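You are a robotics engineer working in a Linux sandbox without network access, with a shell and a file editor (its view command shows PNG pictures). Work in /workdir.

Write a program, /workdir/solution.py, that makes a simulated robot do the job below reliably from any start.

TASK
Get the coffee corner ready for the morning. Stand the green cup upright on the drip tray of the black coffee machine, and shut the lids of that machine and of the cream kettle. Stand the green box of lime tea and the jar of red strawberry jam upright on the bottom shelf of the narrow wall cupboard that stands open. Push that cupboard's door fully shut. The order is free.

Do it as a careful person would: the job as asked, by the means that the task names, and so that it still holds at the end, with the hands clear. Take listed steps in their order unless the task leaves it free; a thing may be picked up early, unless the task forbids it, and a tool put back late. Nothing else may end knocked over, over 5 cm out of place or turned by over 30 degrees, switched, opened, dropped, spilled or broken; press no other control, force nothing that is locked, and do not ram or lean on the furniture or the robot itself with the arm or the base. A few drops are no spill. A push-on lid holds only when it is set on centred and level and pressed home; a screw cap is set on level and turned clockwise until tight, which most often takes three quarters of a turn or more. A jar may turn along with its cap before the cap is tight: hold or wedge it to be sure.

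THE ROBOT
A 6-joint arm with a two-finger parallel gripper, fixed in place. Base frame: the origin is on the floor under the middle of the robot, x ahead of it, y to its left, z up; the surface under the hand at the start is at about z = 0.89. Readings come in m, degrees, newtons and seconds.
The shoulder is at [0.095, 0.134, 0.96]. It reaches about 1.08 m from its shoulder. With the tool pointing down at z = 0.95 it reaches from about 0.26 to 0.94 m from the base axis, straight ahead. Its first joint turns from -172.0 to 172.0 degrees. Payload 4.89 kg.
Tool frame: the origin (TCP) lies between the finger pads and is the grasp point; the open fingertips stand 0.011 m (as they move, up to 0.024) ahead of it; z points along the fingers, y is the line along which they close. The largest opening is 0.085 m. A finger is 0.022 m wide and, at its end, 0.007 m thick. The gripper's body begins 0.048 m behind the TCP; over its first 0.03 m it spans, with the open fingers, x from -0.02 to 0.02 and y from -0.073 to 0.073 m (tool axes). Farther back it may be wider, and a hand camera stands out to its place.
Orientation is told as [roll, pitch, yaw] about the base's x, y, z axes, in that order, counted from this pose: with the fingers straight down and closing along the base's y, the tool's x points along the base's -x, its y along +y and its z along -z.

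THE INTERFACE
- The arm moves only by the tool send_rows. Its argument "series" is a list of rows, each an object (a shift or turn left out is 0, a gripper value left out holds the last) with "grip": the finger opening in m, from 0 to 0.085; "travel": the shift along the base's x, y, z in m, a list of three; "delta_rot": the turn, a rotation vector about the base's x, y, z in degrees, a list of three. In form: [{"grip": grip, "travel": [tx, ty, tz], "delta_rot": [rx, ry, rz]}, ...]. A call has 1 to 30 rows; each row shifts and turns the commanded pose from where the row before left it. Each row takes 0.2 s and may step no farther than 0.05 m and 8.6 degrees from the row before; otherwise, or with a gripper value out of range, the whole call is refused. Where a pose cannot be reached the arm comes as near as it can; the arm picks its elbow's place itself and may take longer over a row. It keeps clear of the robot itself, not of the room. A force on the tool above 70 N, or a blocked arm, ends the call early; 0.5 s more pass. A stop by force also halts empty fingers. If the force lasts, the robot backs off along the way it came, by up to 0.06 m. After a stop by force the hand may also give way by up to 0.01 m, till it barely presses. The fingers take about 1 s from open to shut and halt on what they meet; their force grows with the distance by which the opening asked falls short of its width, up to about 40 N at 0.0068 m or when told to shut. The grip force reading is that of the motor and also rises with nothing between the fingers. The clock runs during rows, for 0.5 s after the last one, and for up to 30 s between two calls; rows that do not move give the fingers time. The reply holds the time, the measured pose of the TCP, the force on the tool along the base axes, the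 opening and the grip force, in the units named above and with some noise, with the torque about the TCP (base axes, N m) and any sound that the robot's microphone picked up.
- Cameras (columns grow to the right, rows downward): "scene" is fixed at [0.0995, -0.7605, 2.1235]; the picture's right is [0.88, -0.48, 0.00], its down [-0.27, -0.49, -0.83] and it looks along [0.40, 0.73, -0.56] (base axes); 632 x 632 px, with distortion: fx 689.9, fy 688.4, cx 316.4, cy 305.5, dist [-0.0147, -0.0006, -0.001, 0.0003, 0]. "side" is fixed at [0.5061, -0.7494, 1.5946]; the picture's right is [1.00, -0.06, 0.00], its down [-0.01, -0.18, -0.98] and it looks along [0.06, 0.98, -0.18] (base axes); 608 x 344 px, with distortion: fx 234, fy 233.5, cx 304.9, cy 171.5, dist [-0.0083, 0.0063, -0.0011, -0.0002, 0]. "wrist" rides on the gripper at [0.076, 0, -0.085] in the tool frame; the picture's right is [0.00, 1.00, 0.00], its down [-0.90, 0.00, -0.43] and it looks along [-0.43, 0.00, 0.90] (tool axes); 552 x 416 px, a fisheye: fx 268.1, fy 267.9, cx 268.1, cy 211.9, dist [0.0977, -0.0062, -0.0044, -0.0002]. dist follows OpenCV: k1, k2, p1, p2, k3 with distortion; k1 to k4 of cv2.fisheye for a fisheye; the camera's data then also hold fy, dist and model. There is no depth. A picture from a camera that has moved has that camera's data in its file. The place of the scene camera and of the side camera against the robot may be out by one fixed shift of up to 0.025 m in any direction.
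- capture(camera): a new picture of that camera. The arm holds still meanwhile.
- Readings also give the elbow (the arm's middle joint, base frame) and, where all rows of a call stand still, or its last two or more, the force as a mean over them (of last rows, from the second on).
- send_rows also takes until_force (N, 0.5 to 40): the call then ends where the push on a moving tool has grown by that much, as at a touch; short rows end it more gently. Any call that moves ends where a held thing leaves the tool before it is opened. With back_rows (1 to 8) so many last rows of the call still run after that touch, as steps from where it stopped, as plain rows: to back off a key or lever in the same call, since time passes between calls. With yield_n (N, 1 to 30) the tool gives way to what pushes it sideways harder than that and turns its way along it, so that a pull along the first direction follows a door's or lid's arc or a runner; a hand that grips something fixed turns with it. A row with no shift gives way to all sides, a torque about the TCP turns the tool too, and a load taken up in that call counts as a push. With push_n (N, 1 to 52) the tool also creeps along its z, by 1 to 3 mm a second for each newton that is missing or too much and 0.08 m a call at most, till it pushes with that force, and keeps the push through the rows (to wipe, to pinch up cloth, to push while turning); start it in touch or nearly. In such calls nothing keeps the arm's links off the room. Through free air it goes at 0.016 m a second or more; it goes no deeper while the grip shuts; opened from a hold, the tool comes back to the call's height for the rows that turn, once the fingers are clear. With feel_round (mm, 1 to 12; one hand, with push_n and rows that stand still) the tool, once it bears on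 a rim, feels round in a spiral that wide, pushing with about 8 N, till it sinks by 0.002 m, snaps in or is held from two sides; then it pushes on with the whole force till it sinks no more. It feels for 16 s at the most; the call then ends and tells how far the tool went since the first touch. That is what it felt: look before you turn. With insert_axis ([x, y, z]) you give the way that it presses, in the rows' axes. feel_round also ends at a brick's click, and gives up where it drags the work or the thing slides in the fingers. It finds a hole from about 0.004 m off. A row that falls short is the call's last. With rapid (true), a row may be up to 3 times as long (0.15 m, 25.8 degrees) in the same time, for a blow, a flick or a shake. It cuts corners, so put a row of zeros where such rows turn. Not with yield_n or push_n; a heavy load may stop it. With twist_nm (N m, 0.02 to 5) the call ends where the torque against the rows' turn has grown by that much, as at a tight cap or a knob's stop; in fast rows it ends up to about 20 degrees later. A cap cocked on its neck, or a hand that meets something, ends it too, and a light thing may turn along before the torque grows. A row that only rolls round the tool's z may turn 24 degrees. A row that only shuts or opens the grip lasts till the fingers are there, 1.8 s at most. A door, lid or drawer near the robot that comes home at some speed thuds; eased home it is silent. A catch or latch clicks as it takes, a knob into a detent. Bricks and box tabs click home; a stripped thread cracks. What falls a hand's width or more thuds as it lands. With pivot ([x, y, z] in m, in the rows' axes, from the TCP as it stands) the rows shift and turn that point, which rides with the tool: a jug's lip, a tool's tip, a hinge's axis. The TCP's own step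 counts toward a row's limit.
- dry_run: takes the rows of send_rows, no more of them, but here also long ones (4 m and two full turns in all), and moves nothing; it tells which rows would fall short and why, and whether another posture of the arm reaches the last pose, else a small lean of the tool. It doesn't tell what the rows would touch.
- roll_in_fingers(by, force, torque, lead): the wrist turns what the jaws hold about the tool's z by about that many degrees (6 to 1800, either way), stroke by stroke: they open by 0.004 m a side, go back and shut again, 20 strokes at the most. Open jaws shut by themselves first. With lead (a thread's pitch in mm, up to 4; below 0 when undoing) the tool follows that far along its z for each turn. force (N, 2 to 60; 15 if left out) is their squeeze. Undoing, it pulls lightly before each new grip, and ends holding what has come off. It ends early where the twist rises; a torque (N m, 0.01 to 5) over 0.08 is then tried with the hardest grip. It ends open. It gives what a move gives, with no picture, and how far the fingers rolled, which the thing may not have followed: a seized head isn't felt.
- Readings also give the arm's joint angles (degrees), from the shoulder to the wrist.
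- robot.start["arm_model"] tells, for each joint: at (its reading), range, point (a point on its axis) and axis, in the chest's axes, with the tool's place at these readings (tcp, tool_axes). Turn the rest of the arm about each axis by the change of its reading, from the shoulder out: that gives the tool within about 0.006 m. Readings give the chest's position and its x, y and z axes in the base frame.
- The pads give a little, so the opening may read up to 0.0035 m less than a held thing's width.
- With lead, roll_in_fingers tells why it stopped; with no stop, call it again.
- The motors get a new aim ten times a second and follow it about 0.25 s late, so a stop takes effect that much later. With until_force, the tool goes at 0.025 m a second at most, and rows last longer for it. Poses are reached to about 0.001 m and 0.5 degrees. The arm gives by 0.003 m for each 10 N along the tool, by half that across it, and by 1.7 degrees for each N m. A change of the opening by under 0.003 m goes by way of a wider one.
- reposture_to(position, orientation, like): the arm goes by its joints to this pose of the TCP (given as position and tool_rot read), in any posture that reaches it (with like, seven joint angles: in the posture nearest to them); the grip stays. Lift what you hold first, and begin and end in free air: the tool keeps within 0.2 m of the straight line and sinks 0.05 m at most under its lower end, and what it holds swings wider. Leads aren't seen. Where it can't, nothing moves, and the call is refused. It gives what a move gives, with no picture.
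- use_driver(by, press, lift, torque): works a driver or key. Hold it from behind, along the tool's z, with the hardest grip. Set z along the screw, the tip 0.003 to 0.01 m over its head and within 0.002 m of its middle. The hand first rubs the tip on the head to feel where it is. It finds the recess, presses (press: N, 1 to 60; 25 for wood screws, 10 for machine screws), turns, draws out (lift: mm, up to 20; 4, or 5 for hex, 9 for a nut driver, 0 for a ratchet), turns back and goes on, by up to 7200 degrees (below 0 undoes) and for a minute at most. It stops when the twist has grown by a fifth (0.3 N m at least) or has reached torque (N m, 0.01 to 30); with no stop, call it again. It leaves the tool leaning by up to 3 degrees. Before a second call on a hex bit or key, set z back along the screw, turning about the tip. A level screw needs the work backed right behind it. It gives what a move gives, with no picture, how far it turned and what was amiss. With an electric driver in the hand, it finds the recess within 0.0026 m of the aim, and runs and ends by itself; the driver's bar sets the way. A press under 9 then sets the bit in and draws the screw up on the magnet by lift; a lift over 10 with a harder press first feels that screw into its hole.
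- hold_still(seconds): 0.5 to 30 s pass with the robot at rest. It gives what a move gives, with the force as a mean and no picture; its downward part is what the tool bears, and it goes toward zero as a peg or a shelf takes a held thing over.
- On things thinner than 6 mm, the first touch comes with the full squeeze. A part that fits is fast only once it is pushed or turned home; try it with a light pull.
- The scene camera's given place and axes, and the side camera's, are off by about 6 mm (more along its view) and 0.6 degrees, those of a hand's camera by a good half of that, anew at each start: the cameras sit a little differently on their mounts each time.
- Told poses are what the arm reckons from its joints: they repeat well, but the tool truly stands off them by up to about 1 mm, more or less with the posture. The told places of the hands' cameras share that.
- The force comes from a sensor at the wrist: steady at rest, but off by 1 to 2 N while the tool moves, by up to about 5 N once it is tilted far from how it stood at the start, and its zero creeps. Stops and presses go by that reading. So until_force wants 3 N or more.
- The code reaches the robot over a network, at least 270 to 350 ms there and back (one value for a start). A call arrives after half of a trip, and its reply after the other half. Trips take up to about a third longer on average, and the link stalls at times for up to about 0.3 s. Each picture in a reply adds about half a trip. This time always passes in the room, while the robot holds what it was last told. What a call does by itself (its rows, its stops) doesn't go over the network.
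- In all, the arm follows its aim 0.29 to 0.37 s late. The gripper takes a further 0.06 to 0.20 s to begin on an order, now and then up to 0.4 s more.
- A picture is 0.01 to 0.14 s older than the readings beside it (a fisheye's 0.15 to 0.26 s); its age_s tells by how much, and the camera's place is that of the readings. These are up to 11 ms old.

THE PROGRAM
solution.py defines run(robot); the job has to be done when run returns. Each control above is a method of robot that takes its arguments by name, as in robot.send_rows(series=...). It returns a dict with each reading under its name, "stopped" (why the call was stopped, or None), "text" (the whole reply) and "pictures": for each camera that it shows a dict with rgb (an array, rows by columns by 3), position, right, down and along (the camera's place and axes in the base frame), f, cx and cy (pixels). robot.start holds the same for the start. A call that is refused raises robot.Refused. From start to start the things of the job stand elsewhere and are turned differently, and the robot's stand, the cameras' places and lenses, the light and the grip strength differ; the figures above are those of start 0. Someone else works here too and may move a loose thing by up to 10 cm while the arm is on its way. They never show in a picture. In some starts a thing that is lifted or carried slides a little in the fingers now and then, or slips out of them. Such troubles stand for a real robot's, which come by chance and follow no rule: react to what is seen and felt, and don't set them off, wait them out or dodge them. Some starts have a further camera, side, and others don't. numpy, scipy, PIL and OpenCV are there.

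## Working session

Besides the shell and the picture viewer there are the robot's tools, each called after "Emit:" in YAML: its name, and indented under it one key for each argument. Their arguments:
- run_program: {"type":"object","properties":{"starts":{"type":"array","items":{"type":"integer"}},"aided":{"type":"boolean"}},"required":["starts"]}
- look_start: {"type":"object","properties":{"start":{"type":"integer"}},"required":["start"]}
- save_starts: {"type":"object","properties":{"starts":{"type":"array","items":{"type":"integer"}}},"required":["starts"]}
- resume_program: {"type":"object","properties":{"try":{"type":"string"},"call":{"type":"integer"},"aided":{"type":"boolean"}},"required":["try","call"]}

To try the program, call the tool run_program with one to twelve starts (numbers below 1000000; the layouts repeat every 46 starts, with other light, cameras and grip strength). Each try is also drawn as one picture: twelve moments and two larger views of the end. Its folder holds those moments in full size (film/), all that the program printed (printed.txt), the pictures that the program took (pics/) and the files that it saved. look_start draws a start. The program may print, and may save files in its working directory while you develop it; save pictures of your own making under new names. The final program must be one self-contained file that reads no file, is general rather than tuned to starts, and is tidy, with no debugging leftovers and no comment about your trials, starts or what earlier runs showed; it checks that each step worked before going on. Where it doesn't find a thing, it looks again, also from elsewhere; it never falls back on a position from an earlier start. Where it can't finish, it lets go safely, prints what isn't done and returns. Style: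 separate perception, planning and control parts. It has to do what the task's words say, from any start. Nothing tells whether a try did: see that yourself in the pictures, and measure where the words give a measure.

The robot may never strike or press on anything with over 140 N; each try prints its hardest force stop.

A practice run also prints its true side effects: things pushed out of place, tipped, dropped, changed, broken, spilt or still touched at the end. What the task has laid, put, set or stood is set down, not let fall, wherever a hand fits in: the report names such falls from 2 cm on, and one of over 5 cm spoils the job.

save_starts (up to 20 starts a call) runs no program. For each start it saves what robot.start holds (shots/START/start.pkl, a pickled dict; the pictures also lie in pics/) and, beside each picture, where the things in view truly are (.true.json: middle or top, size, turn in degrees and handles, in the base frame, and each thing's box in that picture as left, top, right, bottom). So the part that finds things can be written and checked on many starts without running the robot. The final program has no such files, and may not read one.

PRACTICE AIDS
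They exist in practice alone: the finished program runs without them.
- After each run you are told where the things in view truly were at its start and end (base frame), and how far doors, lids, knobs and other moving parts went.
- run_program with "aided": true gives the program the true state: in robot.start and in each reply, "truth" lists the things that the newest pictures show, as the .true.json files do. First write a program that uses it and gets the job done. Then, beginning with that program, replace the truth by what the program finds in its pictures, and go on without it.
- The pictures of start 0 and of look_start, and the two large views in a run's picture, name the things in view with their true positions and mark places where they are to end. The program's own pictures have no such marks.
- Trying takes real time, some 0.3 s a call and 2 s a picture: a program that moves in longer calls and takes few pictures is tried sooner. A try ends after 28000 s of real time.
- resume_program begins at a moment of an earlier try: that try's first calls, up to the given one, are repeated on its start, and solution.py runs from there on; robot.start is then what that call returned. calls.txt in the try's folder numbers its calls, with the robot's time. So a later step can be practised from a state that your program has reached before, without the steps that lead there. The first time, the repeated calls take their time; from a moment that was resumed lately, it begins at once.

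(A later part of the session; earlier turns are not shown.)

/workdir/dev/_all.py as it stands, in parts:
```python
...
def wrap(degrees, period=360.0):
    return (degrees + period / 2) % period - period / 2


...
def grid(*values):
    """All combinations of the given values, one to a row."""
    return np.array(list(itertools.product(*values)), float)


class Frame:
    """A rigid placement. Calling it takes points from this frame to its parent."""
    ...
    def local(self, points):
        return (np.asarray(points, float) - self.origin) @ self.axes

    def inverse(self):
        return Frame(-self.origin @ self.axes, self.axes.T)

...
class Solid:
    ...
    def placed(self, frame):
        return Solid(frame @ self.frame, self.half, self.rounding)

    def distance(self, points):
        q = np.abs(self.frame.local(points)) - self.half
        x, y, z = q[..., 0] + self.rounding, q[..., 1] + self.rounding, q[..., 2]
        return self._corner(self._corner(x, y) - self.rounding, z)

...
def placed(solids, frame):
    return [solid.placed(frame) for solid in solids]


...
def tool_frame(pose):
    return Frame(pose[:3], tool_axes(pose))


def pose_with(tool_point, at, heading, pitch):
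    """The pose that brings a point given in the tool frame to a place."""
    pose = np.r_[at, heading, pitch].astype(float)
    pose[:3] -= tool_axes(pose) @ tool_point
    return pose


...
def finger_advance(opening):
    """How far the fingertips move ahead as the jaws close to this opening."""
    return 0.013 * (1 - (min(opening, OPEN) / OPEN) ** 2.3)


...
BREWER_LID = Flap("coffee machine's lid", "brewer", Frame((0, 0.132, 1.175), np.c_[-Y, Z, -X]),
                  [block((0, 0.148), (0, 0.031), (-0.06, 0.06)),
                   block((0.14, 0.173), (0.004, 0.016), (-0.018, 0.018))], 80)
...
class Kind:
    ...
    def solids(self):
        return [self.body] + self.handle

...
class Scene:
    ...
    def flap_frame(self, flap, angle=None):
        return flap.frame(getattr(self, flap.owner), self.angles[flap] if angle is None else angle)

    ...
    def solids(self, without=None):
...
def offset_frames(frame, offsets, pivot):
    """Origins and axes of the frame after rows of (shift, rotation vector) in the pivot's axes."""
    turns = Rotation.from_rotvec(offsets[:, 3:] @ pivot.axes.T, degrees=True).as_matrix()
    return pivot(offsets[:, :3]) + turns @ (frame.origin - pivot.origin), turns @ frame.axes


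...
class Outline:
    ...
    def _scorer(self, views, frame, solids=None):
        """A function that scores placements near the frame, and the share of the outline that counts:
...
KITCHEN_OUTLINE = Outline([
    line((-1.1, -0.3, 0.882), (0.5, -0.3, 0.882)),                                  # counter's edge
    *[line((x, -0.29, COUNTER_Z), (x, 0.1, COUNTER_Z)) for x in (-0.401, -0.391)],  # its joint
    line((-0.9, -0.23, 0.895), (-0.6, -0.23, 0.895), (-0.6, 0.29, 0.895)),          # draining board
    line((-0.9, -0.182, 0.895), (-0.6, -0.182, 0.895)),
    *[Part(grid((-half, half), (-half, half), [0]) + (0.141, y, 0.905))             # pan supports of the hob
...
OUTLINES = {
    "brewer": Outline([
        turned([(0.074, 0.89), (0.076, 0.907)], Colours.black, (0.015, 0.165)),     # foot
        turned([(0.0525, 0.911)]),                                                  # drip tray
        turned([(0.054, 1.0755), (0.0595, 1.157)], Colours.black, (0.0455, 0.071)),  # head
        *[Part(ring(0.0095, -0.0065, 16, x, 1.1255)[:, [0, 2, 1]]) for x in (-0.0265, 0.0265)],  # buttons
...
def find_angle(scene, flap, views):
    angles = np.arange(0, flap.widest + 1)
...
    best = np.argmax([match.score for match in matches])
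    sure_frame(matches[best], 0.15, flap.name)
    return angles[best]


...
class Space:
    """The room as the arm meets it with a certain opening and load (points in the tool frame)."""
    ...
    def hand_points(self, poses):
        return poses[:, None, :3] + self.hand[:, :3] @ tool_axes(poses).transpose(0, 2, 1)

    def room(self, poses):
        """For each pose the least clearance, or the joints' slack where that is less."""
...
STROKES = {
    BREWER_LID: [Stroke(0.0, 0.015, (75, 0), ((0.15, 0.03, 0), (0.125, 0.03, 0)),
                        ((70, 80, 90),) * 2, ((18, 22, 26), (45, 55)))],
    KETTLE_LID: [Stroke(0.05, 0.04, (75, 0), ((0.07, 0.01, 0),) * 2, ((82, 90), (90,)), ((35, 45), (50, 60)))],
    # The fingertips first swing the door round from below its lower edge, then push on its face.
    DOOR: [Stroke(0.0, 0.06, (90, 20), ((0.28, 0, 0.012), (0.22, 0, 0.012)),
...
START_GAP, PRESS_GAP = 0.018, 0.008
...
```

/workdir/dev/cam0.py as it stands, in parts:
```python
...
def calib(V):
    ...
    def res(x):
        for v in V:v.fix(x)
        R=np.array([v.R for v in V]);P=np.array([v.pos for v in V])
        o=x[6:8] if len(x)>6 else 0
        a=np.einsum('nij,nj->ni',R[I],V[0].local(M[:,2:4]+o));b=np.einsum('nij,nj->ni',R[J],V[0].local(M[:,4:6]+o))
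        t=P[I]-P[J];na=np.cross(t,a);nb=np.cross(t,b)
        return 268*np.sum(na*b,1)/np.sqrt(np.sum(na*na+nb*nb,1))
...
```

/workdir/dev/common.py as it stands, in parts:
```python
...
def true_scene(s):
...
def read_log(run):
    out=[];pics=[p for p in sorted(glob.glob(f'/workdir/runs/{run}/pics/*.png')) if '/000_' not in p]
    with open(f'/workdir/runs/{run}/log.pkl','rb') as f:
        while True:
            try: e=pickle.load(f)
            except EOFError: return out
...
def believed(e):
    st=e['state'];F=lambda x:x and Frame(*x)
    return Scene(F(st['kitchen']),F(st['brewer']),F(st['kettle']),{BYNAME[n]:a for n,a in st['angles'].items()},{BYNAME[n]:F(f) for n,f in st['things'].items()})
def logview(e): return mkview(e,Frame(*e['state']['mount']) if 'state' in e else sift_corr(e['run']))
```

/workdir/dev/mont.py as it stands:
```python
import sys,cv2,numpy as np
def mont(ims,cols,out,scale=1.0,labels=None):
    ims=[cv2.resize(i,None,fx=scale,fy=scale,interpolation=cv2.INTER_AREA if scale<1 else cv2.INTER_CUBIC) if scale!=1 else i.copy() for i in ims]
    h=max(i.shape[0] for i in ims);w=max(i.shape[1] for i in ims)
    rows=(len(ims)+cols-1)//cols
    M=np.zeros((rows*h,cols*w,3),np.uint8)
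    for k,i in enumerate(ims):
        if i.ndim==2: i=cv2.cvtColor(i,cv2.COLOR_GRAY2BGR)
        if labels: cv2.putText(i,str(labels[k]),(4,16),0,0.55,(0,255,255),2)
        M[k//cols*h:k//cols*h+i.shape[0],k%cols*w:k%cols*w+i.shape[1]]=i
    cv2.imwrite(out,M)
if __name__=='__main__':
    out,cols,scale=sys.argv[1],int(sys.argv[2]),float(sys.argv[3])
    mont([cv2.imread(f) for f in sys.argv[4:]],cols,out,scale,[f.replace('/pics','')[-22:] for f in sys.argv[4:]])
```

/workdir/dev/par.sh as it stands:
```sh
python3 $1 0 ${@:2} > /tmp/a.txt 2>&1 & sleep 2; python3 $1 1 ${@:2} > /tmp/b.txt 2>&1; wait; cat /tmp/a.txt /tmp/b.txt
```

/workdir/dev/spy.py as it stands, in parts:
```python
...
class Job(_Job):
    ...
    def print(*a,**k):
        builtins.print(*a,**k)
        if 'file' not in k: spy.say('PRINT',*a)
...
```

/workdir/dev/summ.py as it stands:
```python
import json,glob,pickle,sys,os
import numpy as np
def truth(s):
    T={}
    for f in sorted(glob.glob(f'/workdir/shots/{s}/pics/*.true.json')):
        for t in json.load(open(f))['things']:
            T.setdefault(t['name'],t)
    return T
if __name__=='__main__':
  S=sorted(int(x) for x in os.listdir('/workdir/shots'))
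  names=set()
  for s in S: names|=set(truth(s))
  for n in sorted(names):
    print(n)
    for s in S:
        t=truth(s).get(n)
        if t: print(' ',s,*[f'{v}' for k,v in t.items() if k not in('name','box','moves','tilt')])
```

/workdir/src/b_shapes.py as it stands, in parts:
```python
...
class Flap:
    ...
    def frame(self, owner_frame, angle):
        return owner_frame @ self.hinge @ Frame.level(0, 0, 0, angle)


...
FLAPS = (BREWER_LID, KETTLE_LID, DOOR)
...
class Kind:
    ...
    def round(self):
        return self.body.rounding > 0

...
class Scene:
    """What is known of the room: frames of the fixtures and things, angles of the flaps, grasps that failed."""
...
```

```bash
cd /workdir; cat src/c4_locate.py; cat dev/spy.py dev/common.py dev/digest.sh dev/show.py dev/build.sh
```

```text
# ---- Finding the fixtures ------------------------------------------------------------

def level_frames(base, xs, ys, yaws):
    return [base @ Frame.level(x, y, 0, yaw) for x, y, yaw in grid(xs, ys, yaws)]


def cell_middles(area, cell):
    return [np.arange(low + cell / 2, high + cell / 3, cell) for low, high in area]


def sure_frame(match, least_score, name):
    if match.score < least_score:
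        raise Failed(f"the {name} was not found")
    return match.frame


def find_kitchen_roughly(views):
    frames = [Frame.level(0, 0, 0, yaw) @ Frame((0.55, 0.6, 0)) for yaw in range(-100, 50, 3)]
    return [match.frame for match in KITCHEN_OUTLINE.search(views, frames, square(0.5, 0.03), 2, count=5)]


def find_kitchen(views, guesses):
    """The kitchen's frame, within a few centimetres and degrees of one of the guesses."""
    frames = [frame for guess in guesses for frame in level_frames(guess, [0], [0], np.linspace(-3.6, 3.6, 7))]
    return sure_frame(KITCHEN_OUTLINE.search(views, frames, square(0.12, 0.007), 0.6)[0], 0.25, "kitchen")


def find_appliance(kitchen, name, views):
    frames = level_frames(kitchen, *cell_middles(BACK_STRIP, 0.14), range(-40, 41, 20))
    return sure_frame(OUTLINES[name].search(views, frames, square(0.14, 0.014, kitchen.axes), 8)[0], 0.2, name)


def find_angle(scene, flap, views):
    angles = np.arange(0, flap.widest + 1)
    matches = [OUTLINES[flap].rate(views, scene.flap_frame(flap, angle)) for angle in angles]
    best = np.argmax([match.score for match in matches])
    sure_frame(matches[best], 0.15, flap.name)
    return angles[best]


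def find_fixtures(kitchen, views):
    kitchen = find_kitchen(views, [kitchen])
    scene = Scene(kitchen, find_appliance(kitchen, "brewer", views), find_appliance(kitchen, "kettle", views))
    return replace(scene, angles={flap: find_angle(scene, flap, views) for flap in FLAPS})


# ---- Finding the loose things --------------------------------------------------------

CELL, WELL_SHOWN = 0.08, 0.65
LEAST_MERIT = {BOX: 0.33, JAR: 0.24, CUP: 0.25}


def resting_places(scene):
    """Middles of the cells that cover the worktop, the bottom shelf and the drip tray."""
    cells = [grid(*cell_middles(area, CELL), [z]) for area, z in ((WORKTOP, COUNTER_Z), (SHELF, SHELF_Z))]
    return np.vstack([scene.kitchen(np.vstack(cells)), scene.brewer((0, 0, TRAY_Z))])


def standing_postures(kind):
    return level_frames(Frame(), [0], [0], [0] if kind.round else range(0, 180, 15))


def lying_postures(kind):
    """Frames of the thing on its side, with its middle over the origin."""
    rolls = [(0, kind.body.half[0])] + [(90, kind.body.half[1])] * (not kind.round)
    return [Frame.level(0, 0, z, yaw) @ Frame((-kind.height / 2, 0, 0), turn(Y, 90) @ turn(Z, roll))
            for roll, z in rolls for yaw in range(0, 360 if kind.round else 180, 15)]


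def with_handle(view, frame, last):
    """The cup's frame turned so that its handle is where green shows beside the body, or else behind it."""
    body = cv2.convexHull(view.project(frame(OUTLINES[CUP].parts[0].points * (1.1, 1.1, 1))).astype(np.int32))
    evidence = cv2.fillConvexPoly((view.colours.pale_green() - 0.3) * view.mask, body, 0)
    bow = np.radians(np.linspace(-100, 100, 24))
    bow = np.c_[0.046 + 0.023 * np.cos(bow), 0 * bow, 0.044 + 0.023 * np.sin(bow)]
    frames = level_frames(frame, [0], [0], range(0, 360, 4))
    ratings = view.sample(blurred(evidence, 1.5), view.project([option(bow) for option in frames])).mean(1)
    if last:
        ratings += [0.03 * option.axes[:, 0] @ last.axes[:, 0] for option in frames]
    return frames[np.argmax(ratings)]


def nearest_twin(frame, last):
    """Of the box's frames that have the same outline, the one most like its last."""
    twins = [frame] + [frame @ Frame(BOX.height * Z, turn(X, 180))] * int(frame.tilt > 45)
    twins += [twin @ Frame.level(0, 0, 0, 180) for twin in twins]
    return min(twins, key=lambda twin: norm(twin.origin - last.origin) - 0.001 * twin.axes[:, 0] @ last.axes[:, 0])


def search_thing(scene, kind, view, places, postures):
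    """The best match in these postures round these places that shows well and lies in nothing else."""
    outline, solids = OUTLINES[kind], scene.solids(without=kind)
    inside = grid(*[np.linspace(-CELL, CELL, 7) / 2] * 2, (0.02, 0.05))
    places = places[view.sample(view.tone(outline.skin.tone), view.project(places[:, None] + inside)).mean(1) > 0.02]
    frames = [Frame(place) @ posture for place in places for posture in postures]
    matches = outline.search([view], frames, square(CELL, 0.008, scene.kitchen.axes), 6 * (len(postures) > 1), solids)
    matches = [match for match in matches if match.shown > WELL_SHOWN
               and min(solid.distance(match.frame(kind.body.frame.origin)) for solid in solids) > 0.022]
    return max(matches, key=lambda match: match.merit, default=Match(None, 0, 0))


def refit_thing(scene, kind, view, frame):
    """The match close to a frame. The fit may leave the surface a little, as the camera's place is not exact."""
    spread = (0.005, 0.005, 0.002, 0, 0, 0 if kind.round and frame.tilt < 20 else 4)
    match = OUTLINES[kind].fit([view], frame, spread, scene.solids(without=kind), pull=0.015)
    return replace(match, frame=Frame((*match.frame.origin[:2], frame.origin[2]), match.frame.axes))


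def share_in_sight(scene, kind, view):
    """How much of the thing's outline the view would show if it were at its last place."""
    return OUTLINES[kind].rate([view], scene.things[kind], scene.solids(without=kind)).shown


def find_thing(scene, kind, view, lost):
    """The frame in which the view shows the thing at rest, or None. One that isn't lost is
    looked for near its last place only."""
    last, places, least = scene.things.get(kind), resting_places(scene), LEAST_MERIT[kind]
    match = refit_thing(scene, kind, view, last) if last else Match(None, 0, 0)
    if not lost:
        places = places[norm(places - last.origin) < 0.17]
    for postures, margin in [(standing_postures(kind), 1.15)] + [(lying_postures(kind), 1.25)] * lost:
        other = search_thing(scene, kind, view, places, postures)
        match = other if other.merit > margin * max(match.merit, least) else match
    if match.merit < least:
        return None
    if kind is CUP:
        return with_handle(view, match.frame, last)
    return nearest_twin(match.frame, last) if kind is BOX and last else match.frame


def find_held(kind, view, tool, hold):
    """The held thing's frame in the tool frame, or None. Between the pads it can only slide and swing."""
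    same, *slid = [OUTLINES[kind].fit([view], Frame(-slide * Z) @ tool @ hold, (0.004, 0.001, 0.004, 0, 3, 0),
                                      pivot=tool, pull=0.01) for slide in (0, 0.011, 0.022, 0.033)]
    match = max([replace(same, score=1.15 * same.score)] + slid, key=lambda match: match.score)
    return tool.inverse() @ match.frame if match.score > LEAST_MERIT[kind] else None


class Eyes:
    """Takes views. The open hand in the hand camera's pictures tells how that camera sits on its mount."""

    def __init__(self, robot, arm):
        self.robot, self.arm, self.mount = robot, arm, Match(Frame(), 0.4, 1)

    def _picture(self, camera):
        return self.robot.capture(camera=camera)["pictures"][camera]

    def room_views(self):
        return [View(self._picture(camera)) for camera in self.robot.start["pictures"] if camera != "wrist"]

    def hand_view(self):
        picture, tool = self._picture("wrist"), self.arm.frame
        if self.mount.score < 0.75 and self.arm.opening > OPEN - 0.001:
            view = View(picture)
            hand = OPEN_HAND.fit([view], tool, (0.003, 0.003, 0.006, 0, 0, 0), pivot=view.frame)
            if hand.score > self.mount.score:
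                self.mount = replace(hand, frame=view.frame.inverse() @ tool @ hand.frame.inverse() @ view.frame)
        return View(picture, [tool(cloud) for cloud in hand_clouds(self.arm.opening)], self.mount.frame)




import pickle,sys,time
SPYNAMES={'coffee cup':CUP,'jam jar':JAR,'lime tea box':BOX}
SPYFLAPS={'coffee brewer lid':BREWER_LID,'kettle lid':KETTLE_LID,'narrow wall cupboard door':DOOR}
def _fr(f): return None if f is None else (f.origin,f.axes)
class Spy:
    def __init__(s,r):
        s.r=r;s.start=r.start;s.Refused=r.Refused;s.n=0;s.last=r.start;s.f=open('log.pkl','wb');s.t=open('calls.log','w');s.seen={};s.job=None;s.truth={}
    def keep(s,r,tag):
        j=s.job;sc=j.scene
        state=dict(mount=_fr(j.eyes.mount.frame),lost=[k.name for k in j.lost],held=j.held and j.held.name,hold=_fr(j.hold))
        if sc: state.update(kitchen=_fr(sc.kitchen),brewer=_fr(sc.brewer),kettle=_fr(sc.kettle),angles={f.name:a for f,a in sc.angles.items()},things={k.name:_fr(f) for k,f in sc.things.items()})
        for cam,p in r['pictures'].items():
            p=dict(p);p['rgb']=None
            pickle.dump(dict(n=s.n,tag=tag,cam=cam,pic=p,truth=r.get('truth'),state=state,reading={k:v for k,v in s.last.items() if k not in('pictures','truth')}),s.f);s.f.flush()
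    def say(s,*a): print(*a,file=s.t,flush=True)
    def __getattr__(s,name):
        def call(**kw):
            r=getattr(s.r,name)(**kw);s.n+=1
            f=sys._getframe(1);names=[]
            while f and f.f_code.co_name not in('run','do'): names.append(f.f_code.co_name);f=f.f_back
            where='>'.join(n for n in names[::-1] if n[0]!='_' and n not in('bring_things_home','move','hand_view','travel','glide','view_from'))
            if name!='capture':
                s.last=r
                extra=[l for l in r['text'].split('\n') if l.split(':')[0] not in ('clock','position','tool_rot','wrist_force','moment','opening','grip_force','joint angles','elbow','chest position','chest axes','mean force',"joints allow a turn about the tool's z of") and not l.startswith('stopped')]
                a=Arm(s);a.reading=r;K=s.job.scene.kitchen if s.job.scene else Frame()
                s.say(f"  #{s.n} {r['clock']} {where} {len(kw.get('series',[]))}r K={K.local(r['position']).round(3)} h{wrap(a.pose[3]-K.yaw):.0f} p{a.pose[4]:.0f} F={r['wrist_force']} o={r['opening']} g={r['grip_force']} {('STOP '+r['stopped'].split(';')[0]) if r['stopped'] else ''} {extra or ''}")
            else:
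                s.keep(r,where);s.say(f"  #{s.n} capture {kw['camera']} {where}")
            s.truth={t['name']:t for t in r.get('truth') or []}
            for t in s.truth.values():
                if t['name'] in SPYNAMES:
                    a=Arm(s);a.reading=s.last;c=np.array(t['centre']);rel=a.frame.local(c)
                    if t['name'] in s.seen and norm(c-s.seen[t['name']][0])>0.004 and norm(rel-s.seen[t['name']][1])>0.004:
                        s.say('     TRUTH',t['name'],'moved',(c-s.seen[t['name']][0]).round(3),'in hand',rel.round(3),'was',s.seen[t['name']][1].round(3),'tilt',t['tilt'],'foot',t['foot_top_z'][0])
                    s.seen[t['name']]=c,rel
            return r
        return call
    def err(s,k,f):
        t=[t for n,t in s.truth.items() if SPYNAMES.get(n) is k]
        if not t or f is None: return ''
        t=t[0];d=f((0.0195*(k is CUP),0,k.height/2))-t['centre']
        return f" e{norm(d)*1000:.0f}"+('' if k is JAR else f"/{wrap(f.yaw-t['yaw'],180 if k is BOX else 360):.0f}d")+(' BIGERR' if norm(d)>0.012 else '')
_Job=Job
class Job(_Job):
    def __init__(j,robot): super().__init__(robot);robot.job=j;j.spy=robot
    def notice(j,view,expected=None):
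        t=time.process_time();super().notice(view,expected);K=j.scene.kitchen
        j.spy.say('   NOTICE',' | '.join(k.name[-3:]+('?' if k in j.lost else '')+(f" {K.local(f.origin).round(3)} y{wrap(f.yaw-K.yaw):.0f}{' LYING' if f.tilt>20 else ''}"+j.spy.err(k,f) if (f:=j.scene.things.get(k)) else '') for k in KINDS),f'{time.process_time()-t:.1f}s')
    def has_slid(j,*a):
        h=j.hold;r=super().has_slid(*a)
        j.spy.say('   HOLD',j.held.name,'SLID' if r else '',(j.hold.origin-h.origin).round(3),round((h.inverse()@j.hold).tilt,1),j.spy.err(j.held,j.arm.frame@j.hold));return r
    def inspect(j,look,*flaps):
        super().inspect(look,*flaps)
        for f in flaps: j.spy.say('   ANGLE',f.name,j.scene.angles[f],[t['now'] for n,t in j.spy.truth.items() if SPYFLAPS.get(n) is f])
    def survey(j):
        super().survey();sc=j.scene;K=sc.kitchen
        j.spy.say('SURVEY',K.origin.round(4),round(K.yaw,2),'brewer',K.local(sc.brewer.origin).round(4),round(sc.brewer.yaw-K.yaw,1),'kettle',K.local(sc.kettle.origin).round(4),round(sc.kettle.yaw-K.yaw,1),[int(a) for a in sc.angles.values()],'mount',round(j.eyes.mount.score,2),[t['pivot'] for n,t in j.spy.truth.items() if n=='narrow wall cupboard door'])
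    def move(j,p):
        K=j.scene.kitchen;j.spy.say('PLAN',p.kind.name,f'h{wrap(p.grasp[3]-K.yaw):.0f} p{p.grasp[4]:.0f}',K.local(p.spot.point).round(3),f'room {p.room*1000:.0f} cpu {time.process_time():.0f}');return super().move(p)
_run=run
def run(robot):
    global print
    np.set_printoptions(suppress=True,linewidth=200);spy=Spy(robot)
    import builtins
    def print(*a,**k):
        builtins.print(*a,**k)
        if 'file' not in k: spy.say('PRINT',*a)
    _run(spy);spy.say('cpu',round(time.process_time()))
import sys,os,json,glob,time,pickle
sys.path.insert(0,'/workdir/dev')
from summ import truth
from mont import mont
src=''.join(open(f).read() for f in sorted(glob.glob('/workdir/src/*.py')))
if open('/workdir/dev/_all.py').read()!=src: open('/workdir/dev/_all.py','w').write(src)
from _all import *
import _all
np.set_printoptions(precision=3,suppress=True,linewidth=200)
NAMES={CUP:'coffee cup',JAR:'jam jar',BOX:'lime tea box'}
def true_scene(s):
    T=truth(s%46)
    a=T['coffee brewer cup tray']['yaw']+6
    K=Frame.level(*T['narrow wall cupboard door']['pivot'][:2],0,a)
    sc=Scene(K,K@Frame.level(-0.301,0.023,0,-6),K@Frame.level(-0.106,0.087,0,-10)@Frame((0,0.059,0)),{BREWER_LID:75,KETTLE_LID:75,DOOR:90})
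    for k,n in NAMES.items():
        sc.things[k]=Frame.level(*T[n]['centre'][:2],COUNTER_Z,T[n]['yaw'])@Frame((-0.0195*(k is CUP),0,0))
    return sc

def read_log(run):
    out=[];pics=[p for p in sorted(glob.glob(f'/workdir/runs/{run}/pics/*.png')) if '/000_' not in p]
    with open(f'/workdir/runs/{run}/log.pkl','rb') as f:
        while True:
            try: e=pickle.load(f)
            except EOFError: return out
            e['run']=run;e['pic']['rgb']=cv2.imdecode(e['pic']['rgb'],1) if e['pic']['rgb'] is not None else cv2.imread(pics[len(out)])[...,::-1].copy();out.append(e)
def reading_frame(r):
    return Frame(r["position"], Rotation.from_euler("xyz", r["tool_rot"], degrees=True).as_matrix() @ np.diag([-1.,1,-1]))
MOUNTS=pickle.load(open('/workdir/dev/mounts2.pkl','rb'))
def sift_corr(run):
    x=MOUNTS[run];return Frame(x[:3],Rotation.from_rotvec(x[3:6]).as_matrix())
def mkview(e,corr=Frame(),mask=True):
    f=reading_frame(e['reading'])
    v=View(e['pic'],[f(c) for c in hand_clouds(e['reading']['opening'])] if mask and e['cam']=='wrist' else (),corr if e['cam']=='wrist' else Frame());v.rgb=e['pic']['rgb'];return v
def truth_at(e,sc):
    sc=replace(sc,things=dict(sc.things),angles=dict(sc.angles))
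    for t in e['truth'] or []:
        for k,n in NAMES.items():
            if t['name']==n: sc.things[k]=Frame.level(*t['centre'],t['yaw'])@Frame((-0.0195*(k is CUP),0,-k.height/2))
        for f,n in zip(FLAPS,('coffee brewer lid','kettle lid','narrow wall cupboard door')):
            if t['name']==n: sc.angles[f]=t['now']
    return sc
def overlay(v,items,scale=2,crop=None,gamma=0.65):
    im=(255*(v.rgb[...,::-1]/255.)**gamma).astype(np.uint8);im[v.mask==0]=im[v.mask==0]*0.8+(40,0,0)
    im=cv2.resize(im,None,fx=scale,fy=scale,interpolation=cv2.INTER_CUBIC);allp=[]
    for k,(o,f) in enumerate(items):
        for part in o.parts:
            p,d=part.trace(f.local(v.frame.origin),o.spacing)
            uv=(v.project(f(p))+.5)*scale-.5;allp.append(uv)
            for u in uv: cv2.circle(im,(int(u[0]*16),int(u[1]*16)),12,[(0,0,255),(0,255,0),(255,0,255),(0,255,255),(255,255,0)][k%5],-1,cv2.LINE_AA,4)
    if crop:
        c=np.vstack(allp);c=(c.min(0)+c.max(0))/2
        im=cv2.warpAffine(im,np.float32([[1,0,round(crop[0]/2-c[0])],[0,1,round(crop[1]/2-c[1])]]),crop)
    return im[::-1,::-1].copy() if v.fisheye else im
_P=pickle.load(open('/workdir/shots/0/start.pkl','rb'))
_FV=mkview(dict(pic=_P['pictures']['wrist'],cam='wrist',reading=_P));_FC=reading_frame(_P).inverse()@_FV.frame
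def fake_view(pose):
    import copy;v=copy.copy(_FV);v.frame=tool_frame(pose)@_FC;return v

BYNAME={k.name:k for k in KINDS+FLAPS}
def believed(e):
    st=e['state'];F=lambda x:x and Frame(*x)
    return Scene(F(st['kitchen']),F(st['brewer']),F(st['kettle']),{BYNAME[n]:a for n,a in st['angles'].items()},{BYNAME[n]:F(f) for n,f in st['things'].items()})
def logview(e): return mkview(e,Frame(*e['state']['mount']) if 'state' in e else sift_corr(e['run']))
for r in "$@"; do echo "== $r"; grep -h "^PLAN\|^PRINT\|^SURVEY\|SLID\|TRUTH\|ANGLE\|^cpu\|heard: [^c]\|STOP" $r/calls.log | grep -v "feel.*STOP.*as much as\|ANGLE.* 0 \[-\?0.0\]\|ANGLE.* 2[1-4] \[22" | cut -c1-190; echo "bigerr $(grep -c BIGERR $r/calls.log) lost $(grep -c 'NOTICE.*?' $r/calls.log)"; done
from common import *
# usage: show.py run:n,n,n ...   red = truth, green = belief after the picture
ims=[];labs=[]
for a in sys.argv[1:]:
    run,ns=a.split(':');L=[e for e in read_log(run)];sc=true_scene(int(run.split('start')[1]))
    for i,e in enumerate(L):
        sc=truth_at(e,sc)
        if str(e['n']) in ns.split(','):
            nx=L[min(i+1,len(L)-1)];b=believed(nx);v=logview(e)
            if nx['state']['held'] and e['state']['held']: b.things[BYNAME[nx['state']['held']]]=reading_frame(e['reading'])@Frame(*nx['state']['hold'])
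            v.rgb=v.rgb.copy();im=overlay(v,[],1.5)[::-1,::-1].copy()
            for s_,c in ((sc,(0,0,255)),(b,(0,255,0))):
                for k,f in s_.things.items():
                    for part in OUTLINES[k].parts:
                        p,d=part.trace(f.local(v.frame.origin),OUTLINES[k].spacing*1.5)
                        for u in (v.project(f(p))+.5)*1.5-.5: cv2.circle(im,(int(u[0]*16),int(u[1]*16)),12,c,-1,cv2.LINE_AA,4)
            ims.append(im[::-1,::-1][:,100:-100].copy());labs.append(f"{run} {e['n']}")
mont(ims,3,'/tmp/m.png',1.0,labs)
cd /workdir; cat src/*.py > solution.py; [ "$1" = spy ] && cat dev/spy.py ${@:2} >> solution.py; python3 -c "import ast;ast.parse(open('/workdir/solution.py').read())"; wc -l solution.py
```

```bash
cd /workdir; python3 - <<'E'
import sys;sys.path.insert(0,'dev')
from summ import truth
T=truth(0)
for n in ('coffee brewer lid','kettle lid','narrow wall cupboard door'): print(T[n])
E
grep -h "^SURVEY" runs/00[78]_*/calls.log; ls runs | tail -30
```

```text
{'name': 'coffee brewer lid', 'centre': [0.766, 0.326, 1.251], 'handles': [[0.742, 0.306, 1.332]], 'moves': 'turns', 'axis': [-0.63, 0.78, 0.0], 'pivot': [0.768, 0.328, 1.175], 'now': 75.0, 'shut_open': [0.0, 80.0], 'box': [311, 282, 365, 341]}
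{'name': 'kettle lid', 'centre': [0.861, 0.16, 1.161], 'handles': [[0.845, 0.15, 1.183]], 'moves': 'turns', 'axis': [0.57, -0.82, 0.0], 'pivot': [0.848, 0.152, 1.105], 'now': 75.0, 'shut_open': [0.0, 82.0], 'box': [389, 348, 441, 400]}
{'name': 'narrow wall cupboard door', 'centre': [0.715, -0.118, 1.828], 'handles': [[0.624, -0.264, 1.581]], 'moves': 'turns', 'axis': [0.0, 0.0, 1.0], 'pivot': [0.861, 0.016, 1.481], 'now': 90.0, 'shut_open': [0.0, 95.0], 'box': [435, -26, 531, 429]}
SURVEY [0.8619 0.0157 0.    ] -44.92 brewer [-0.3008  0.0238  0.    ] -6.3 kettle [-0.0954  0.1443  0.    ] -10.1 [75, 75, 90] mount 0.78 [[0.861, 0.016, 1.481]]
SURVEY [0.7554 0.0482 0.    ] -45.27 brewer [-0.301   0.0236  0.    ] -6.4 kettle [-0.096   0.1443  0.    ] -10.1 [76, 74, 91] mount 0.8 [[0.755, 0.051, 1.481]]
SURVEY [0.8617 0.0157 0.    ] -44.94 brewer [-0.3005  0.0237 -0.    ] -6.2 kettle [-0.0952  0.1446  0.    ] -10.1 [76, 75, 90] mount 0.78 [[0.861, 0.016, 1.481]]
SURVEY [ 0.8261 -0.012   0.    ] -44.35 brewer [-0.2981  0.0204  0.    ] -6.0 kettle [-0.0941  0.1393  0.    ] -9.8 [77, 71, 91] mount 0.87 [[0.826, -0.02, 1.481]]
SURVEY [0.8272 0.0496 0.    ] -44.73 brewer [-0.3013  0.0232  0.    ] -6.7 kettle [-0.0954  0.1434  0.    ] -10.4 [75, 75, 89] mount 0.79 [[0.826, 0.051, 1.481]]
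SURVEY [0.8284 0.0492 0.    ] -44.82 brewer [-0.3026  0.0223  0.    ] -7.1 kettle [-0.0956  0.1418  0.    ] -10.4 [76, 74, 90] mount 0.82 [[0.826, 0.051, 1.481]]
SURVEY [0.7917 0.0832 0.    ] -45.67 brewer [-0.3021  0.0176  0.    ] -5.6 kettle [-0.0992  0.1399  0.    ] -9.5 [77, 70, 92] mount 0.81 [[0.791, 0.086, 1.481]]
SURVEY [0.8268 0.0518 0.    ] -45.33 brewer [-0.3014  0.0179  0.    ] -5.8 kettle [-0.0984  0.1406  0.    ] -9.4 [78, 72, 91] mount 0.78 [[0.826, 0.051, 1.481]]
SURVEY [0.5985 0.5691 0.    ] 0.1 brewer [-0.3006  0.024   0.    ] -6.3 kettle [-0.0954  0.1446  0.    ] -10.2 [75, 75, 90] mount 0.78 [[0.598, 0.57, 1.481]]
SURVEY [0.825  0.0517 0.    ] -44.97 brewer [-0.2997  0.0221  0.    ] -6.1 kettle [-0.0958  0.1428  0.    ] -9.8 [77, 72, 91] mount 0.78 [[0.826, 0.051, 1.481]]
SURVEY [ 0.7926  0.0134 -0.    ] -44.99 brewer [-0.3016  0.0243  0.    ] -6.6 kettle [-0.0948  0.1443  0.    ] -10.5 [76, 74, 89] mount 0.81 [[0.791, 0.016, 1.481]]
SURVEY [ 0.8954 -0.0222  0.    ] -45.24 brewer [-0.3     0.0271  0.    ] -6.3 kettle [-0.0943  0.1483  0.    ] -9.9 [75, 77, 90] mount 0.75 [[0.897, -0.02, 1.481]]
003_start1
004_start1
004_start2
004_start3
005_start3
006_start10
006_start13
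006_start15
006_start18
006_start19
006_start22
006_start23
006_start30
006_start4
006_start5
006_start7
006_start8
007_start0
007_start19
008_start0
008_start48
008_start52
008_start55
008_start57
008_start58
008_start60
008_start62
008_start66
008_start76
```

```bash
cd /workdir; cat > dev/t_joint.py <<'E'
from common import *
from scipy.optimize import minimize
runs=sorted(os.path.basename(r) for r in glob.glob('runs/00[78]_*'))
half=int(sys.argv[1]) if len(sys.argv)>1 else None
def errs(sc,T):
    K=T.kitchen
    return ' '.join(f"{n[0]}({(K.axes.T@(getattr(sc,n)(p)-getattr(T,n)(p)))[:2].round(4)*1000} {wrap(getattr(sc,n).yaw-getattr(T,n).yaw):.1f})" for n,p in(('kitchen',(-0.2,0,0)),('brewer',(0,0,0)),('kettle',(0,0,0))))
PIV=Frame((0,0.03,0.08))
def joint(sc,views,tol=0.002):
    outs=[(KITCHEN_OUTLINE,sc.kitchen,sc.kitchen((-0.3,-0.1,0))),(OUTLINES['brewer'],sc.brewer,sc.brewer.origin),(OUTLINES['kettle'],sc.kettle,sc.kettle.origin)]
    S=[[o._scorer([v],f,()) for v in views] for o,f,_ in outs]
    scale=np.r_[[0.3]*3,0.002,0.002,0.3,0.002,0.002,1,0.002,0.002,1]
    def score(U,tol):
        P=U*scale;tot=0
        R=Rotation.from_rotvec(-P[:,:3],degrees=True).as_matrix()
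        for i,(o,f,piv) in enumerate(outs):
            off=np.zeros((len(P),6));off[:,[0,1,5]]=P[:,3+3*i:6+3*i]
            O,A=offset_frames(f,off,Frame(piv))
            for v,(s,sh) in zip(views,S[i]):
                p=v.frame@PIV;Rw=p.axes@R@p.axes.T
                tot=tot+sh*s(p.origin+np.einsum('nij,nj->ni',Rw,O-p.origin),Rw@A,tol)
        return tot
    def fg(u,tol):
        e=np.eye(12)*0.1;s=score(u+np.vstack([np.zeros(12),e,-e]),tol);return -s[0],-(s[1:13]-s[13:])/0.2
    u=np.zeros(12)
    for t in (0.003,0.001):
        r=minimize(fg,u,args=(t,),jac=True,method='BFGS',options=dict(maxiter=40));u=r.x
    P=u*scale
    fr=[]
    for i,(o,f,piv) in enumerate(outs):
        off=np.zeros((1,6));off[0,[0,1,5]]=P[3+3*i:6+3*i];O,A=offset_frames(f,off,Frame(piv));fr.append(Frame(O[0],A[0]))
    return Scene(*fr),P[:3],score(np.array([0*u,u]),0.001)
for i,run in enumerate(runs):
    if half is not None and i%2!=half: continue
    L=read_log(run);T=true_scene(int(run.split('start')[1]))
    S=[e for e in L if e['tag']=='survey' and e['cam']=='wrist'];nx=L[L.index(S[-1])+1] if False else [e for e in L if e['n']>S[-1]['n']][0]
    sc=believed(nx);views=[logview(e) for e in S]
    t=time.time();new,rot,s=joint(sc,views);t=time.time()-t
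    for v in views: v.frame=v.frame@PIV@Frame(axes=Rotation.from_rotvec(rot,degrees=True).as_matrix())@PIV.inverse()
    print(run,len(S),errs(sc,T),list(map(int,sc.angles.values())),'\n     ->     ',errs(new,T),[int(find_angle(new,f,views)) for f in FLAPS],rot.round(2),s.round(2),round(t,1),flush=True)
E
bash dev/par.sh dev/t_joint.py
```

```text
Traceback (most recent call last):
  File "/workdir/dev/t_joint.py", line 36, in <module>
    S=[e for e in L if e['tag']=='survey' and e['cam']=='wrist'];nx=L[L.index(S[-1])+1] if False else [e for e in L if e['n']>S[-1]['n']][0]
                                                                                                                              ~^^^^
IndexError: list index out of range
Traceback (most recent call last):
  File "/workdir/dev/t_joint.py", line 36, in <module>
    S=[e for e in L if e['tag']=='survey' and e['cam']=='wrist'];nx=L[L.index(S[-1])+1] if False else [e for e in L if e['n']>S[-1]['n']][0]
                                                                                                                              ~^^^^
IndexError: list index out of range
```

```bash
cd /workdir; grep capture runs/008_start48/calls.log | head -12
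```

```text
  #1 capture wrist survey>survey>get_bearings
  #2 capture scene survey>survey>get_bearings>room_views
  #3 capture side survey>survey>get_bearings>room_views
  #5 capture wrist survey>survey
  #7 capture wrist survey>survey
  #9 capture wrist survey>survey
  #12 capture wrist survey>survey
  #15 capture wrist survey>survey
  #18 capture wrist shut>inspect>inspect
  #20 capture wrist shut>inspect>inspect
  #22 capture wrist shut>inspect>inspect
  #24 capture wrist shut>inspect>inspect
```

```bash
cd /workdir; sed -i "s/e\['tag'\]=='survey'/e['tag']=='survey>survey'/" dev/t_joint.py; bash dev/par.sh dev/t_joint.py
```

```text
007_start0 5 k([0.9 0.1] 0.1) b([1.  0.8] -0.3) k([ 1.  -0.5] -0.0) [0, 75, 90] 
     ->      k([1.1 0.4] -0.1) b([1.  0.6] -0.0) k([ 0.3 -0.7] -0.2) [76, 75, 91] [-0.   -0.03  0.13] [2.66 2.7 ] 2.5
008_start0 5 k([0.7 0.1] 0.1) b([1.2 0.7] -0.2) k([ 1.2 -0.4] -0.0) [0, 75, 90] 
     ->      k([1.3 0.2] -0.1) b([1.1 0.5] -0.2) k([ 0.5 -0.8] -0.1) [76, 75, 91] [-0.01 -0.05  0.12] [2.64 2.68] 4.7
008_start52 5 k([ 1.8 -1.1] 0.3) b([ 1.4 -1.3] -0.5) k([ 1.5 -2.3] -0.1) [0, 75, 89] 
     ->      k([ 0.8 -1.9] -0.0) b([ 1.2 -1.4] -0.4) k([ 0.4 -3. ] -0.1) [76, 74, 91] [ 0.02 -0.06  0.4 ] [2.78 2.99] 3.1
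008_start57 5 k([2.4 0.9] -0.7) b([ 1.6 -3.3] -0.2) k([ 0.6 -5.5] -0.2) [77, 70, 92] 
     ->      k([-1.9  2. ] 0.1) b([-0.5 -0.2] 0.0) k([-1.5 -0.1] 0.3) [76, 74, 90] [-0.45  0.62 -0.26] [2.42 2.72] 2.8
008_start60 5 k([ 0.5 -1.2] 0.1) b([ 0.8 -0.4] -0.2) k([ 0.5 -1.5] -0.1) [0, 75, 90] 
     ->      k([ 0.1 -1.3] 0.1) b([ 0.6 -0.6] -0.3) k([ 0.3 -1.7] -0.1) [76, 74, 90] [0.02 0.02 0.11] [3.06 3.09] 2.2
008_start66 5 k([ 3.  -0.7] 0.0) b([2.4 0.6] -0.6) k([ 3.9 -1.5] -0.5) [0, 74, 89] 
     ->      k([-1.9  1.8] 0.2) b([-0.4  1.7] 0.3) k([-0.6  1.1] 0.3) [76, 73, 90] [0.04 0.67 0.08] [2.66 2.84] 4.4
007_start19 5 k([ 2.3 -0.8] -0.3) b([2.4 0.3] -0.6) k([ 2.7 -2.1] -0.4) [0, 74, 91] 
     ->      k([-0.5  1.3] 0.3) b([0.2 1.3] -0.1) k([-0.2  0.7] 0.2) [75, 75, 89] [-0.13  0.62 -0.34] [2.64 2.83] 3.4
008_start48 5 k([-5.5  3.5] 0.6) b([-2.8 -0.2] 0.6) k([-5.5 -1.2] 0.8) [77, 71, 91] 
     ->      k([-0.3  0.4] 0.2) b([0.7 0.8] -0.1) k([-0.  -0.1] 0.3) [76, 74, 90] [-0.14 -0.61 -0.14] [2.75 2.97] 2.9
008_start55 5 k([ 2.9 -0.2] 0.2) b([ 1.3 -1.1] -0.9) k([ 2.7 -3.1] -0.3) [0, 74, 90] 
     ->      k([-1.3  1. ] -0.0) b([-0.9 -0.1] -0.3) k([-1.1 -1. ] 0.4) [76, 74, 91] [-0.12  0.44  0.23] [2.92 3.11] 4.2
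008_start58 5 k([0.  2.3] -0.3) b([-0.3 -2.2] -0.1) k([-1.9 -2.8] 0.2) [78, 72, 91] 
     ->      k([-0.5  1. ] -0.3) b([ 0.6 -0.7] -0.3) k([-0.3 -1.7] 0.1) [77, 74, 91] [-0.23 -0.18  0.04] [2.9 3. ] 2.6
008_start62 5 k([-1.3 -0.3] 0.0) b([ 0.  -1.3] -0.1) k([-1.4 -2.6] 0.3) [77, 72, 91] 
     ->      k([-2.4  1.6] 0.2) b([-0.6 -0.1] 0.2) k([-1.6  0.5] 0.5) [76, 74, 90] [-0.19  0.32 -0.36] [2.58 2.78] 3.6
008_start76 5 k([ 0.4 -1.9] -0.2) b([1.5 2.6] -0.5) k([2.5 0.9] -0.2) [0, 77, 90] 
     ->      k([-2.3  0.6] 0.2) b([-0.6  0.8] -0.0) k([-1.2  0.5] 0.4) [76, 75, 91] [0.23 0.42 0.09] [2.97 3.19] 5.2
```

```bash
cd /workdir; cat > dev/t1.py <<'E'
from common import *
import _all
def table(scene,flap,stroke,angle):
    options = grid(stroke.headings[0], stroke.pitches[0], [90],[45]);raw=options.copy()
    options[:, ::2] += getattr(scene, flap.owner).yaw
    space = Space(scene.solids(without=flap), stroke.opening)
    tip = (0.011 + finger_advance(stroke.opening)) * Z
    def bearing_on(angle, gap):
        share = np.interp(angle, stroke.angles[::-1], (0, 1))
        frame = scene.flap_frame(flap, angle)
        spot = frame(np.array([share, 1 - share]) @ stroke.spots)
        poses = np.array([pose_with(tip, spot, *(share * o[:2] + (1 - share) * o[2:])) for o in options])
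        for _ in range(8):
            gaps = np.min([s.distance(space.hand_points(poses)) for s in placed(flap.solids, frame)], 0) - space.hand[:, 3]
            poses[:, :3] += np.outer(gap - gaps[:, :8].min(1), frame.axes[:, 1])
        return poses,Space(placed(flap.solids, frame), stroke.opening).room(poses),space.room(poses),frame
    p,a,b,fr=bearing_on(angle,START_GAP)
    n=len(stroke.pitches[0])
    print(angle,stroke.pitches[0])
    for h,x,y,pp in zip(stroke.headings[0],a.reshape(-1,n),b.reshape(-1,n),p.reshape(-1,n,5)): print('  ',h,(x*1000).round(),(y*1000).round(),fr.local(tool_frame(pp[2])(tip)))
for s in (2,9):
  for ang in (75,78,80):
    table(true_scene(s),BREWER_LID,replace(STROKES[BREWER_LID][0],headings=((40,50,60,70,80,90,110),),pitches=((14,18,22,26,30),)),ang)
E
python3 dev/t1.py; grep -A22 "^SURVEY" runs/008_start52/calls.log | cut -c1-200
```

```text
75 (14, 18, 22, 26, 30)
   40 [15. 17. 18. 18. 18.] [ 21.   3. -15. -32. -49.] [ 0.15   0.087 -0.   ]
   50 [ 6. 11. 16. 18. 18.] [ 20.   2. -16. -33. -50.] [0.15  0.091 0.   ]
   60 [ 5. 11. 16. 18. 18.] [ 21.   3. -15. -33. -41.] [0.15  0.093 0.   ]
   70 [ 2.  7. 11. 16. 18.] [ 28.  12.  -3. -15. -21.] [ 0.15   0.094 -0.   ]
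   80 [-1.  4.  9. 14. 18.] [ 42.  27.  13.  -1. -14.] [ 0.15   0.093 -0.   ]
   90 [-1.  4.  9. 14. 18.] [ 44.  31.  17.   3. -10.] [0.15  0.091 0.   ]
   110 [ 2.  7. 11. 16. 18.] [ 42.  27.  13.  -1. -14.] [0.15  0.094 0.   ]
78 (14, 18, 22, 26, 30)
   40 [12. 14. 17. 18. 18.] [ 23.   5. -13. -30. -47.] [0.15  0.089 0.   ]
   50 [ 3.  7. 12. 17. 18.] [ 23.   5. -14. -31. -48.] [0.15  0.093 0.   ]
   60 [ 1.  7. 12. 17. 18.] [ 22.   4. -14. -32. -48.] [ 0.15   0.096 -0.   ]
   70 [-0.  3.  8. 13. 17.] [ 26.  10.  -8. -22. -27.] [0.15  0.096 0.   ]
   80 [-5.  0.  6. 11. 16.] [ 41.  27.  12.  -3. -16.] [ 0.15   0.096 -0.   ]
   90 [-5.  0.  5. 11. 16.] [ 43.  30.  15.   1. -13.] [0.15  0.093 0.   ]
   110 [-0.  3.  8. 13. 17.] [ 42.  28.  13.  -2. -15.] [0.15  0.096 0.   ]
80 (14, 18, 22, 26, 30)
   40 [11. 13. 15. 18. 18.] [ 25.   7. -11. -29. -46.] [ 0.15  0.09 -0.  ]
   50 [ 0.  4.  9. 14. 18.] [ 25.   6. -12. -29. -46.] [0.15  0.095 0.   ]
   60 [-2.  4.  9. 14. 18.] [ 24.   6. -12. -30. -47.] [0.15  0.097 0.   ]
   70 [-3.  1.  6. 10. 15.] [ 26.   8.  -9. -25. -30.] [ 0.15   0.098 -0.   ]
   80 [-7. -3.  3.  8. 13.] [ 40.  26.  10.  -6. -21.] [0.15  0.097 0.   ]
   90 [-8. -3.  3.  8. 13.] [ 44.  30.  16.   1. -13.] [0.15  0.095 0.   ]
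   110 [-3.  1.  6. 10. 15.] [ 41.  26.  11.  -5. -20.] [ 0.15   0.098 -0.   ]
75 (14, 18, 22, 26, 30)
   40 [15. 17. 18. 18. 18.] [ 21.   3. -15. -32. -49.] [ 0.15   0.087 -0.   ]
   50 [ 6. 11. 16. 18. 18.] [ 20.   2. -16. -33. -50.] [ 0.15   0.091 -0.   ]
   60 [ 5. 11. 16. 18. 18.] [ 21.   3. -15. -33. -41.] [0.15  0.093 0.   ]
   70 [ 2.  7. 11. 16. 18.] [ 28.  12.  -3. -15. -21.] [ 0.15   0.094 -0.   ]
   80 [-1.  4.  9. 14. 18.] [ 42.  27.  13.  -1. -14.] [ 0.15   0.093 -0.   ]
   90 [-1.  4.  9. 14. 18.] [ 44.  31.  17.   3. -10.] [0.15  0.091 0.   ]
   110 [ 2.  7. 11. 16. 18.] [ 42.  27.  13.  -1. -14.] [0.15  0.094 0.   ]
78 (14, 18, 22, 26, 30)
   40 [12. 14. 17. 18. 18.] [ 23.   5. -13. -30. -47.] [0.15  0.089 0.   ]
   50 [ 3.  7. 12. 17. 18.] [ 23.   5. -14. -31. -48.] [0.15  0.093 0.   ]
   60 [ 1.  7. 12. 17. 18.] [ 22.   4. -14. -32. -48.] [ 0.15   0.096 -0.   ]
   70 [-0.  3.  8. 13. 17.] [ 26.  10.  -8. -22. -27.] [ 0.15   0.096 -0.   ]
   80 [-5.  0.  6. 11. 16.] [ 41.  27.  12.  -3. -16.] [ 0.15   0.096 -0.   ]
   90 [-5.  0.  5. 11. 16.] [ 43.  30.  15.   1. -13.] [0.15  0.093 0.   ]
   110 [-0.  3.  8. 13. 17.] [ 42.  28.  13.  -2. -15.] [0.15  0.096 0.   ]
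80 (14, 18, 22, 26, 30)
   40 [11. 13. 15. 18. 18.] [ 25.   7. -11. -29. -46.] [ 0.15  0.09 -0.  ]
   50 [ 0.  4.  9. 14. 18.] [ 25.   6. -12. -29. -46.] [0.15  0.095 0.   ]
   60 [-2.  4.  9. 14. 18.] [ 24.   6. -12. -30. -47.] [0.15  0.097 0.   ]
   70 [-3.  1.  6. 10. 15.] [ 26.   8.  -9. -25. -30.] [ 0.15   0.098 -0.   ]
   80 [-7. -3.  3.  8. 13.] [ 40.  26.  10.  -6. -21.] [0.15  0.097 0.   ]
   90 [-8. -3.  3.  8. 13.] [ 44.  30.  16.   1. -13.] [0.15  0.095 0.   ]
   110 [-3.  1.  6. 10. 15.] [ 41.  26.  11.  -5. -20.] [ 0.15   0.098 -0.   ]
SURVEY [0.8272 0.0496 0.    ] -44.73 brewer [-0.3013  0.0232  0.    ] -6.7 kettle [-0.0954  0.1434  0.    ] -10.4 [75, 75, 89] mount 0.79 [[0.826, 0.051, 1.481]]
  #15 62.0 shut>push>grip 2r K=[-0.365 -0.188  1.398] h40 p-15 F=[1.8, -2.3, -2.0] o=0.0 g=23.2  
  #16 66.2 shut>push>go 13r K=[-0.287  0.112  1.383] h84 p8 F=[2.0, -2.3, -2.4] o=0.0 g=23.3  
  #17 68.8 shut>push>go 8r K=[-0.284  0.167  1.358] h83 p22 F=[1.4, -1.2, -2.0] o=0.0 g=23.0  
  #18 70.9 shut>push 5r K=[-0.283  0.181  1.352] h83 p22 F=[1.7, -1.3, -1.8] o=0.0 g=23.9  
  #19 81.2 shut>push 22r K=[-0.305  0.015  1.236] h73 p45 F=[0.5, 0.1, -0.9] o=0.0 g=23.9  ['heard: click']
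  #20 84.0 shut>push>feel 16r K=[-0.305  0.014  1.229] h73 p45 F=[-0.5, -0.8, -0.3] o=0.0 g=23.4 STOP stopped in row 9: the force on the tool changed by as much as was asked 
  #21 86.0 shut>push 5r K=[-0.305  0.015  1.247] h73 p45 F=[0.6, -0.1, -1.4] o=0.0 g=22.9  
  #22 88.6 shut>push 8r K=[-0.316 -0.02   1.283] h73 p45 F=[0.9, 0.0, -1.1] o=0.0 g=23.7  
  #23 91.0 shut>push>grip 2r K=[-0.316 -0.02   1.283] h73 p45 F=[0.5, -0.2, -0.9] o=0.0852 g=0.0  
  #24 94.4 shut>inspect>inspect 11r K=[-0.2   -0.181  1.264] h90 p35 F=[1.1, -0.5, -1.6] o=0.0852 g=0.1  
  #25 capture wrist shut>inspect>inspect
   NOTICE box [-0.211 -0.181  0.89 ] y167 e1/1d | jar [-0.363 -0.104  0.89 ] y45 e2 | cup [-0.499 -0.061  0.89 ] y9 e5/-1d 0.3s
   ANGLE coffee machine's lid 0 [-0.0]
  #26 97.4 shut>push>grip 2r K=[-0.2   -0.181  1.264] h90 p35 F=[1.0, -0.4, -1.7] o=0.0504 g=0.0  
  #27 100.7 shut>push>go 11r K=[-0.118  0.021  1.226] h80 p45 F=[0.4, 0.0, -1.2] o=0.0504 g=0.0  
  #28 103.7 shut>push 7r K=[-0.113  0.048  1.199] h79 p45 F=[0.4, -0.5, -1.4] o=0.0504 g=0.1  
  #29 109.9 shut>push 14r K=[-0.095  0.142  1.148] h80 p50 F=[0.0, -0.6, -1.1] o=0.0504 g=0.2  ['heard: click']
  #30 113.5 shut>push>feel 16r K=[-0.096  0.142  1.134] h80 p50 F=[1.4, -0.1, 0.3] o=0.0504 g=0.5 STOP stopped in row 14: the force on the tool changed by as much as was asked 
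  #31 115.7 shut>push 6r K=[-0.096  0.142  1.161] h80 p50 F=[0.4, -0.3, -1.1] o=0.0504 g=0.1  
  #32 118.3 shut>push 8r K=[-0.101  0.11   1.199] h80 p50 F=[0.3, -0.6, -1.3] o=0.0504 g=0.0  
  #33 120.3 shut>push>grip 2r K=[-0.101  0.11   1.199] h80 p50 F=[-0.1, -0.3, -1.2] o=0.0852 g=0.0  
  #34 124.2 shut>inspect>inspect 14r K=[-0.2   -0.181  1.264] h90 p35 F=[1.5, -0.6, -1.6] o=0.0852 g=0.0  
```

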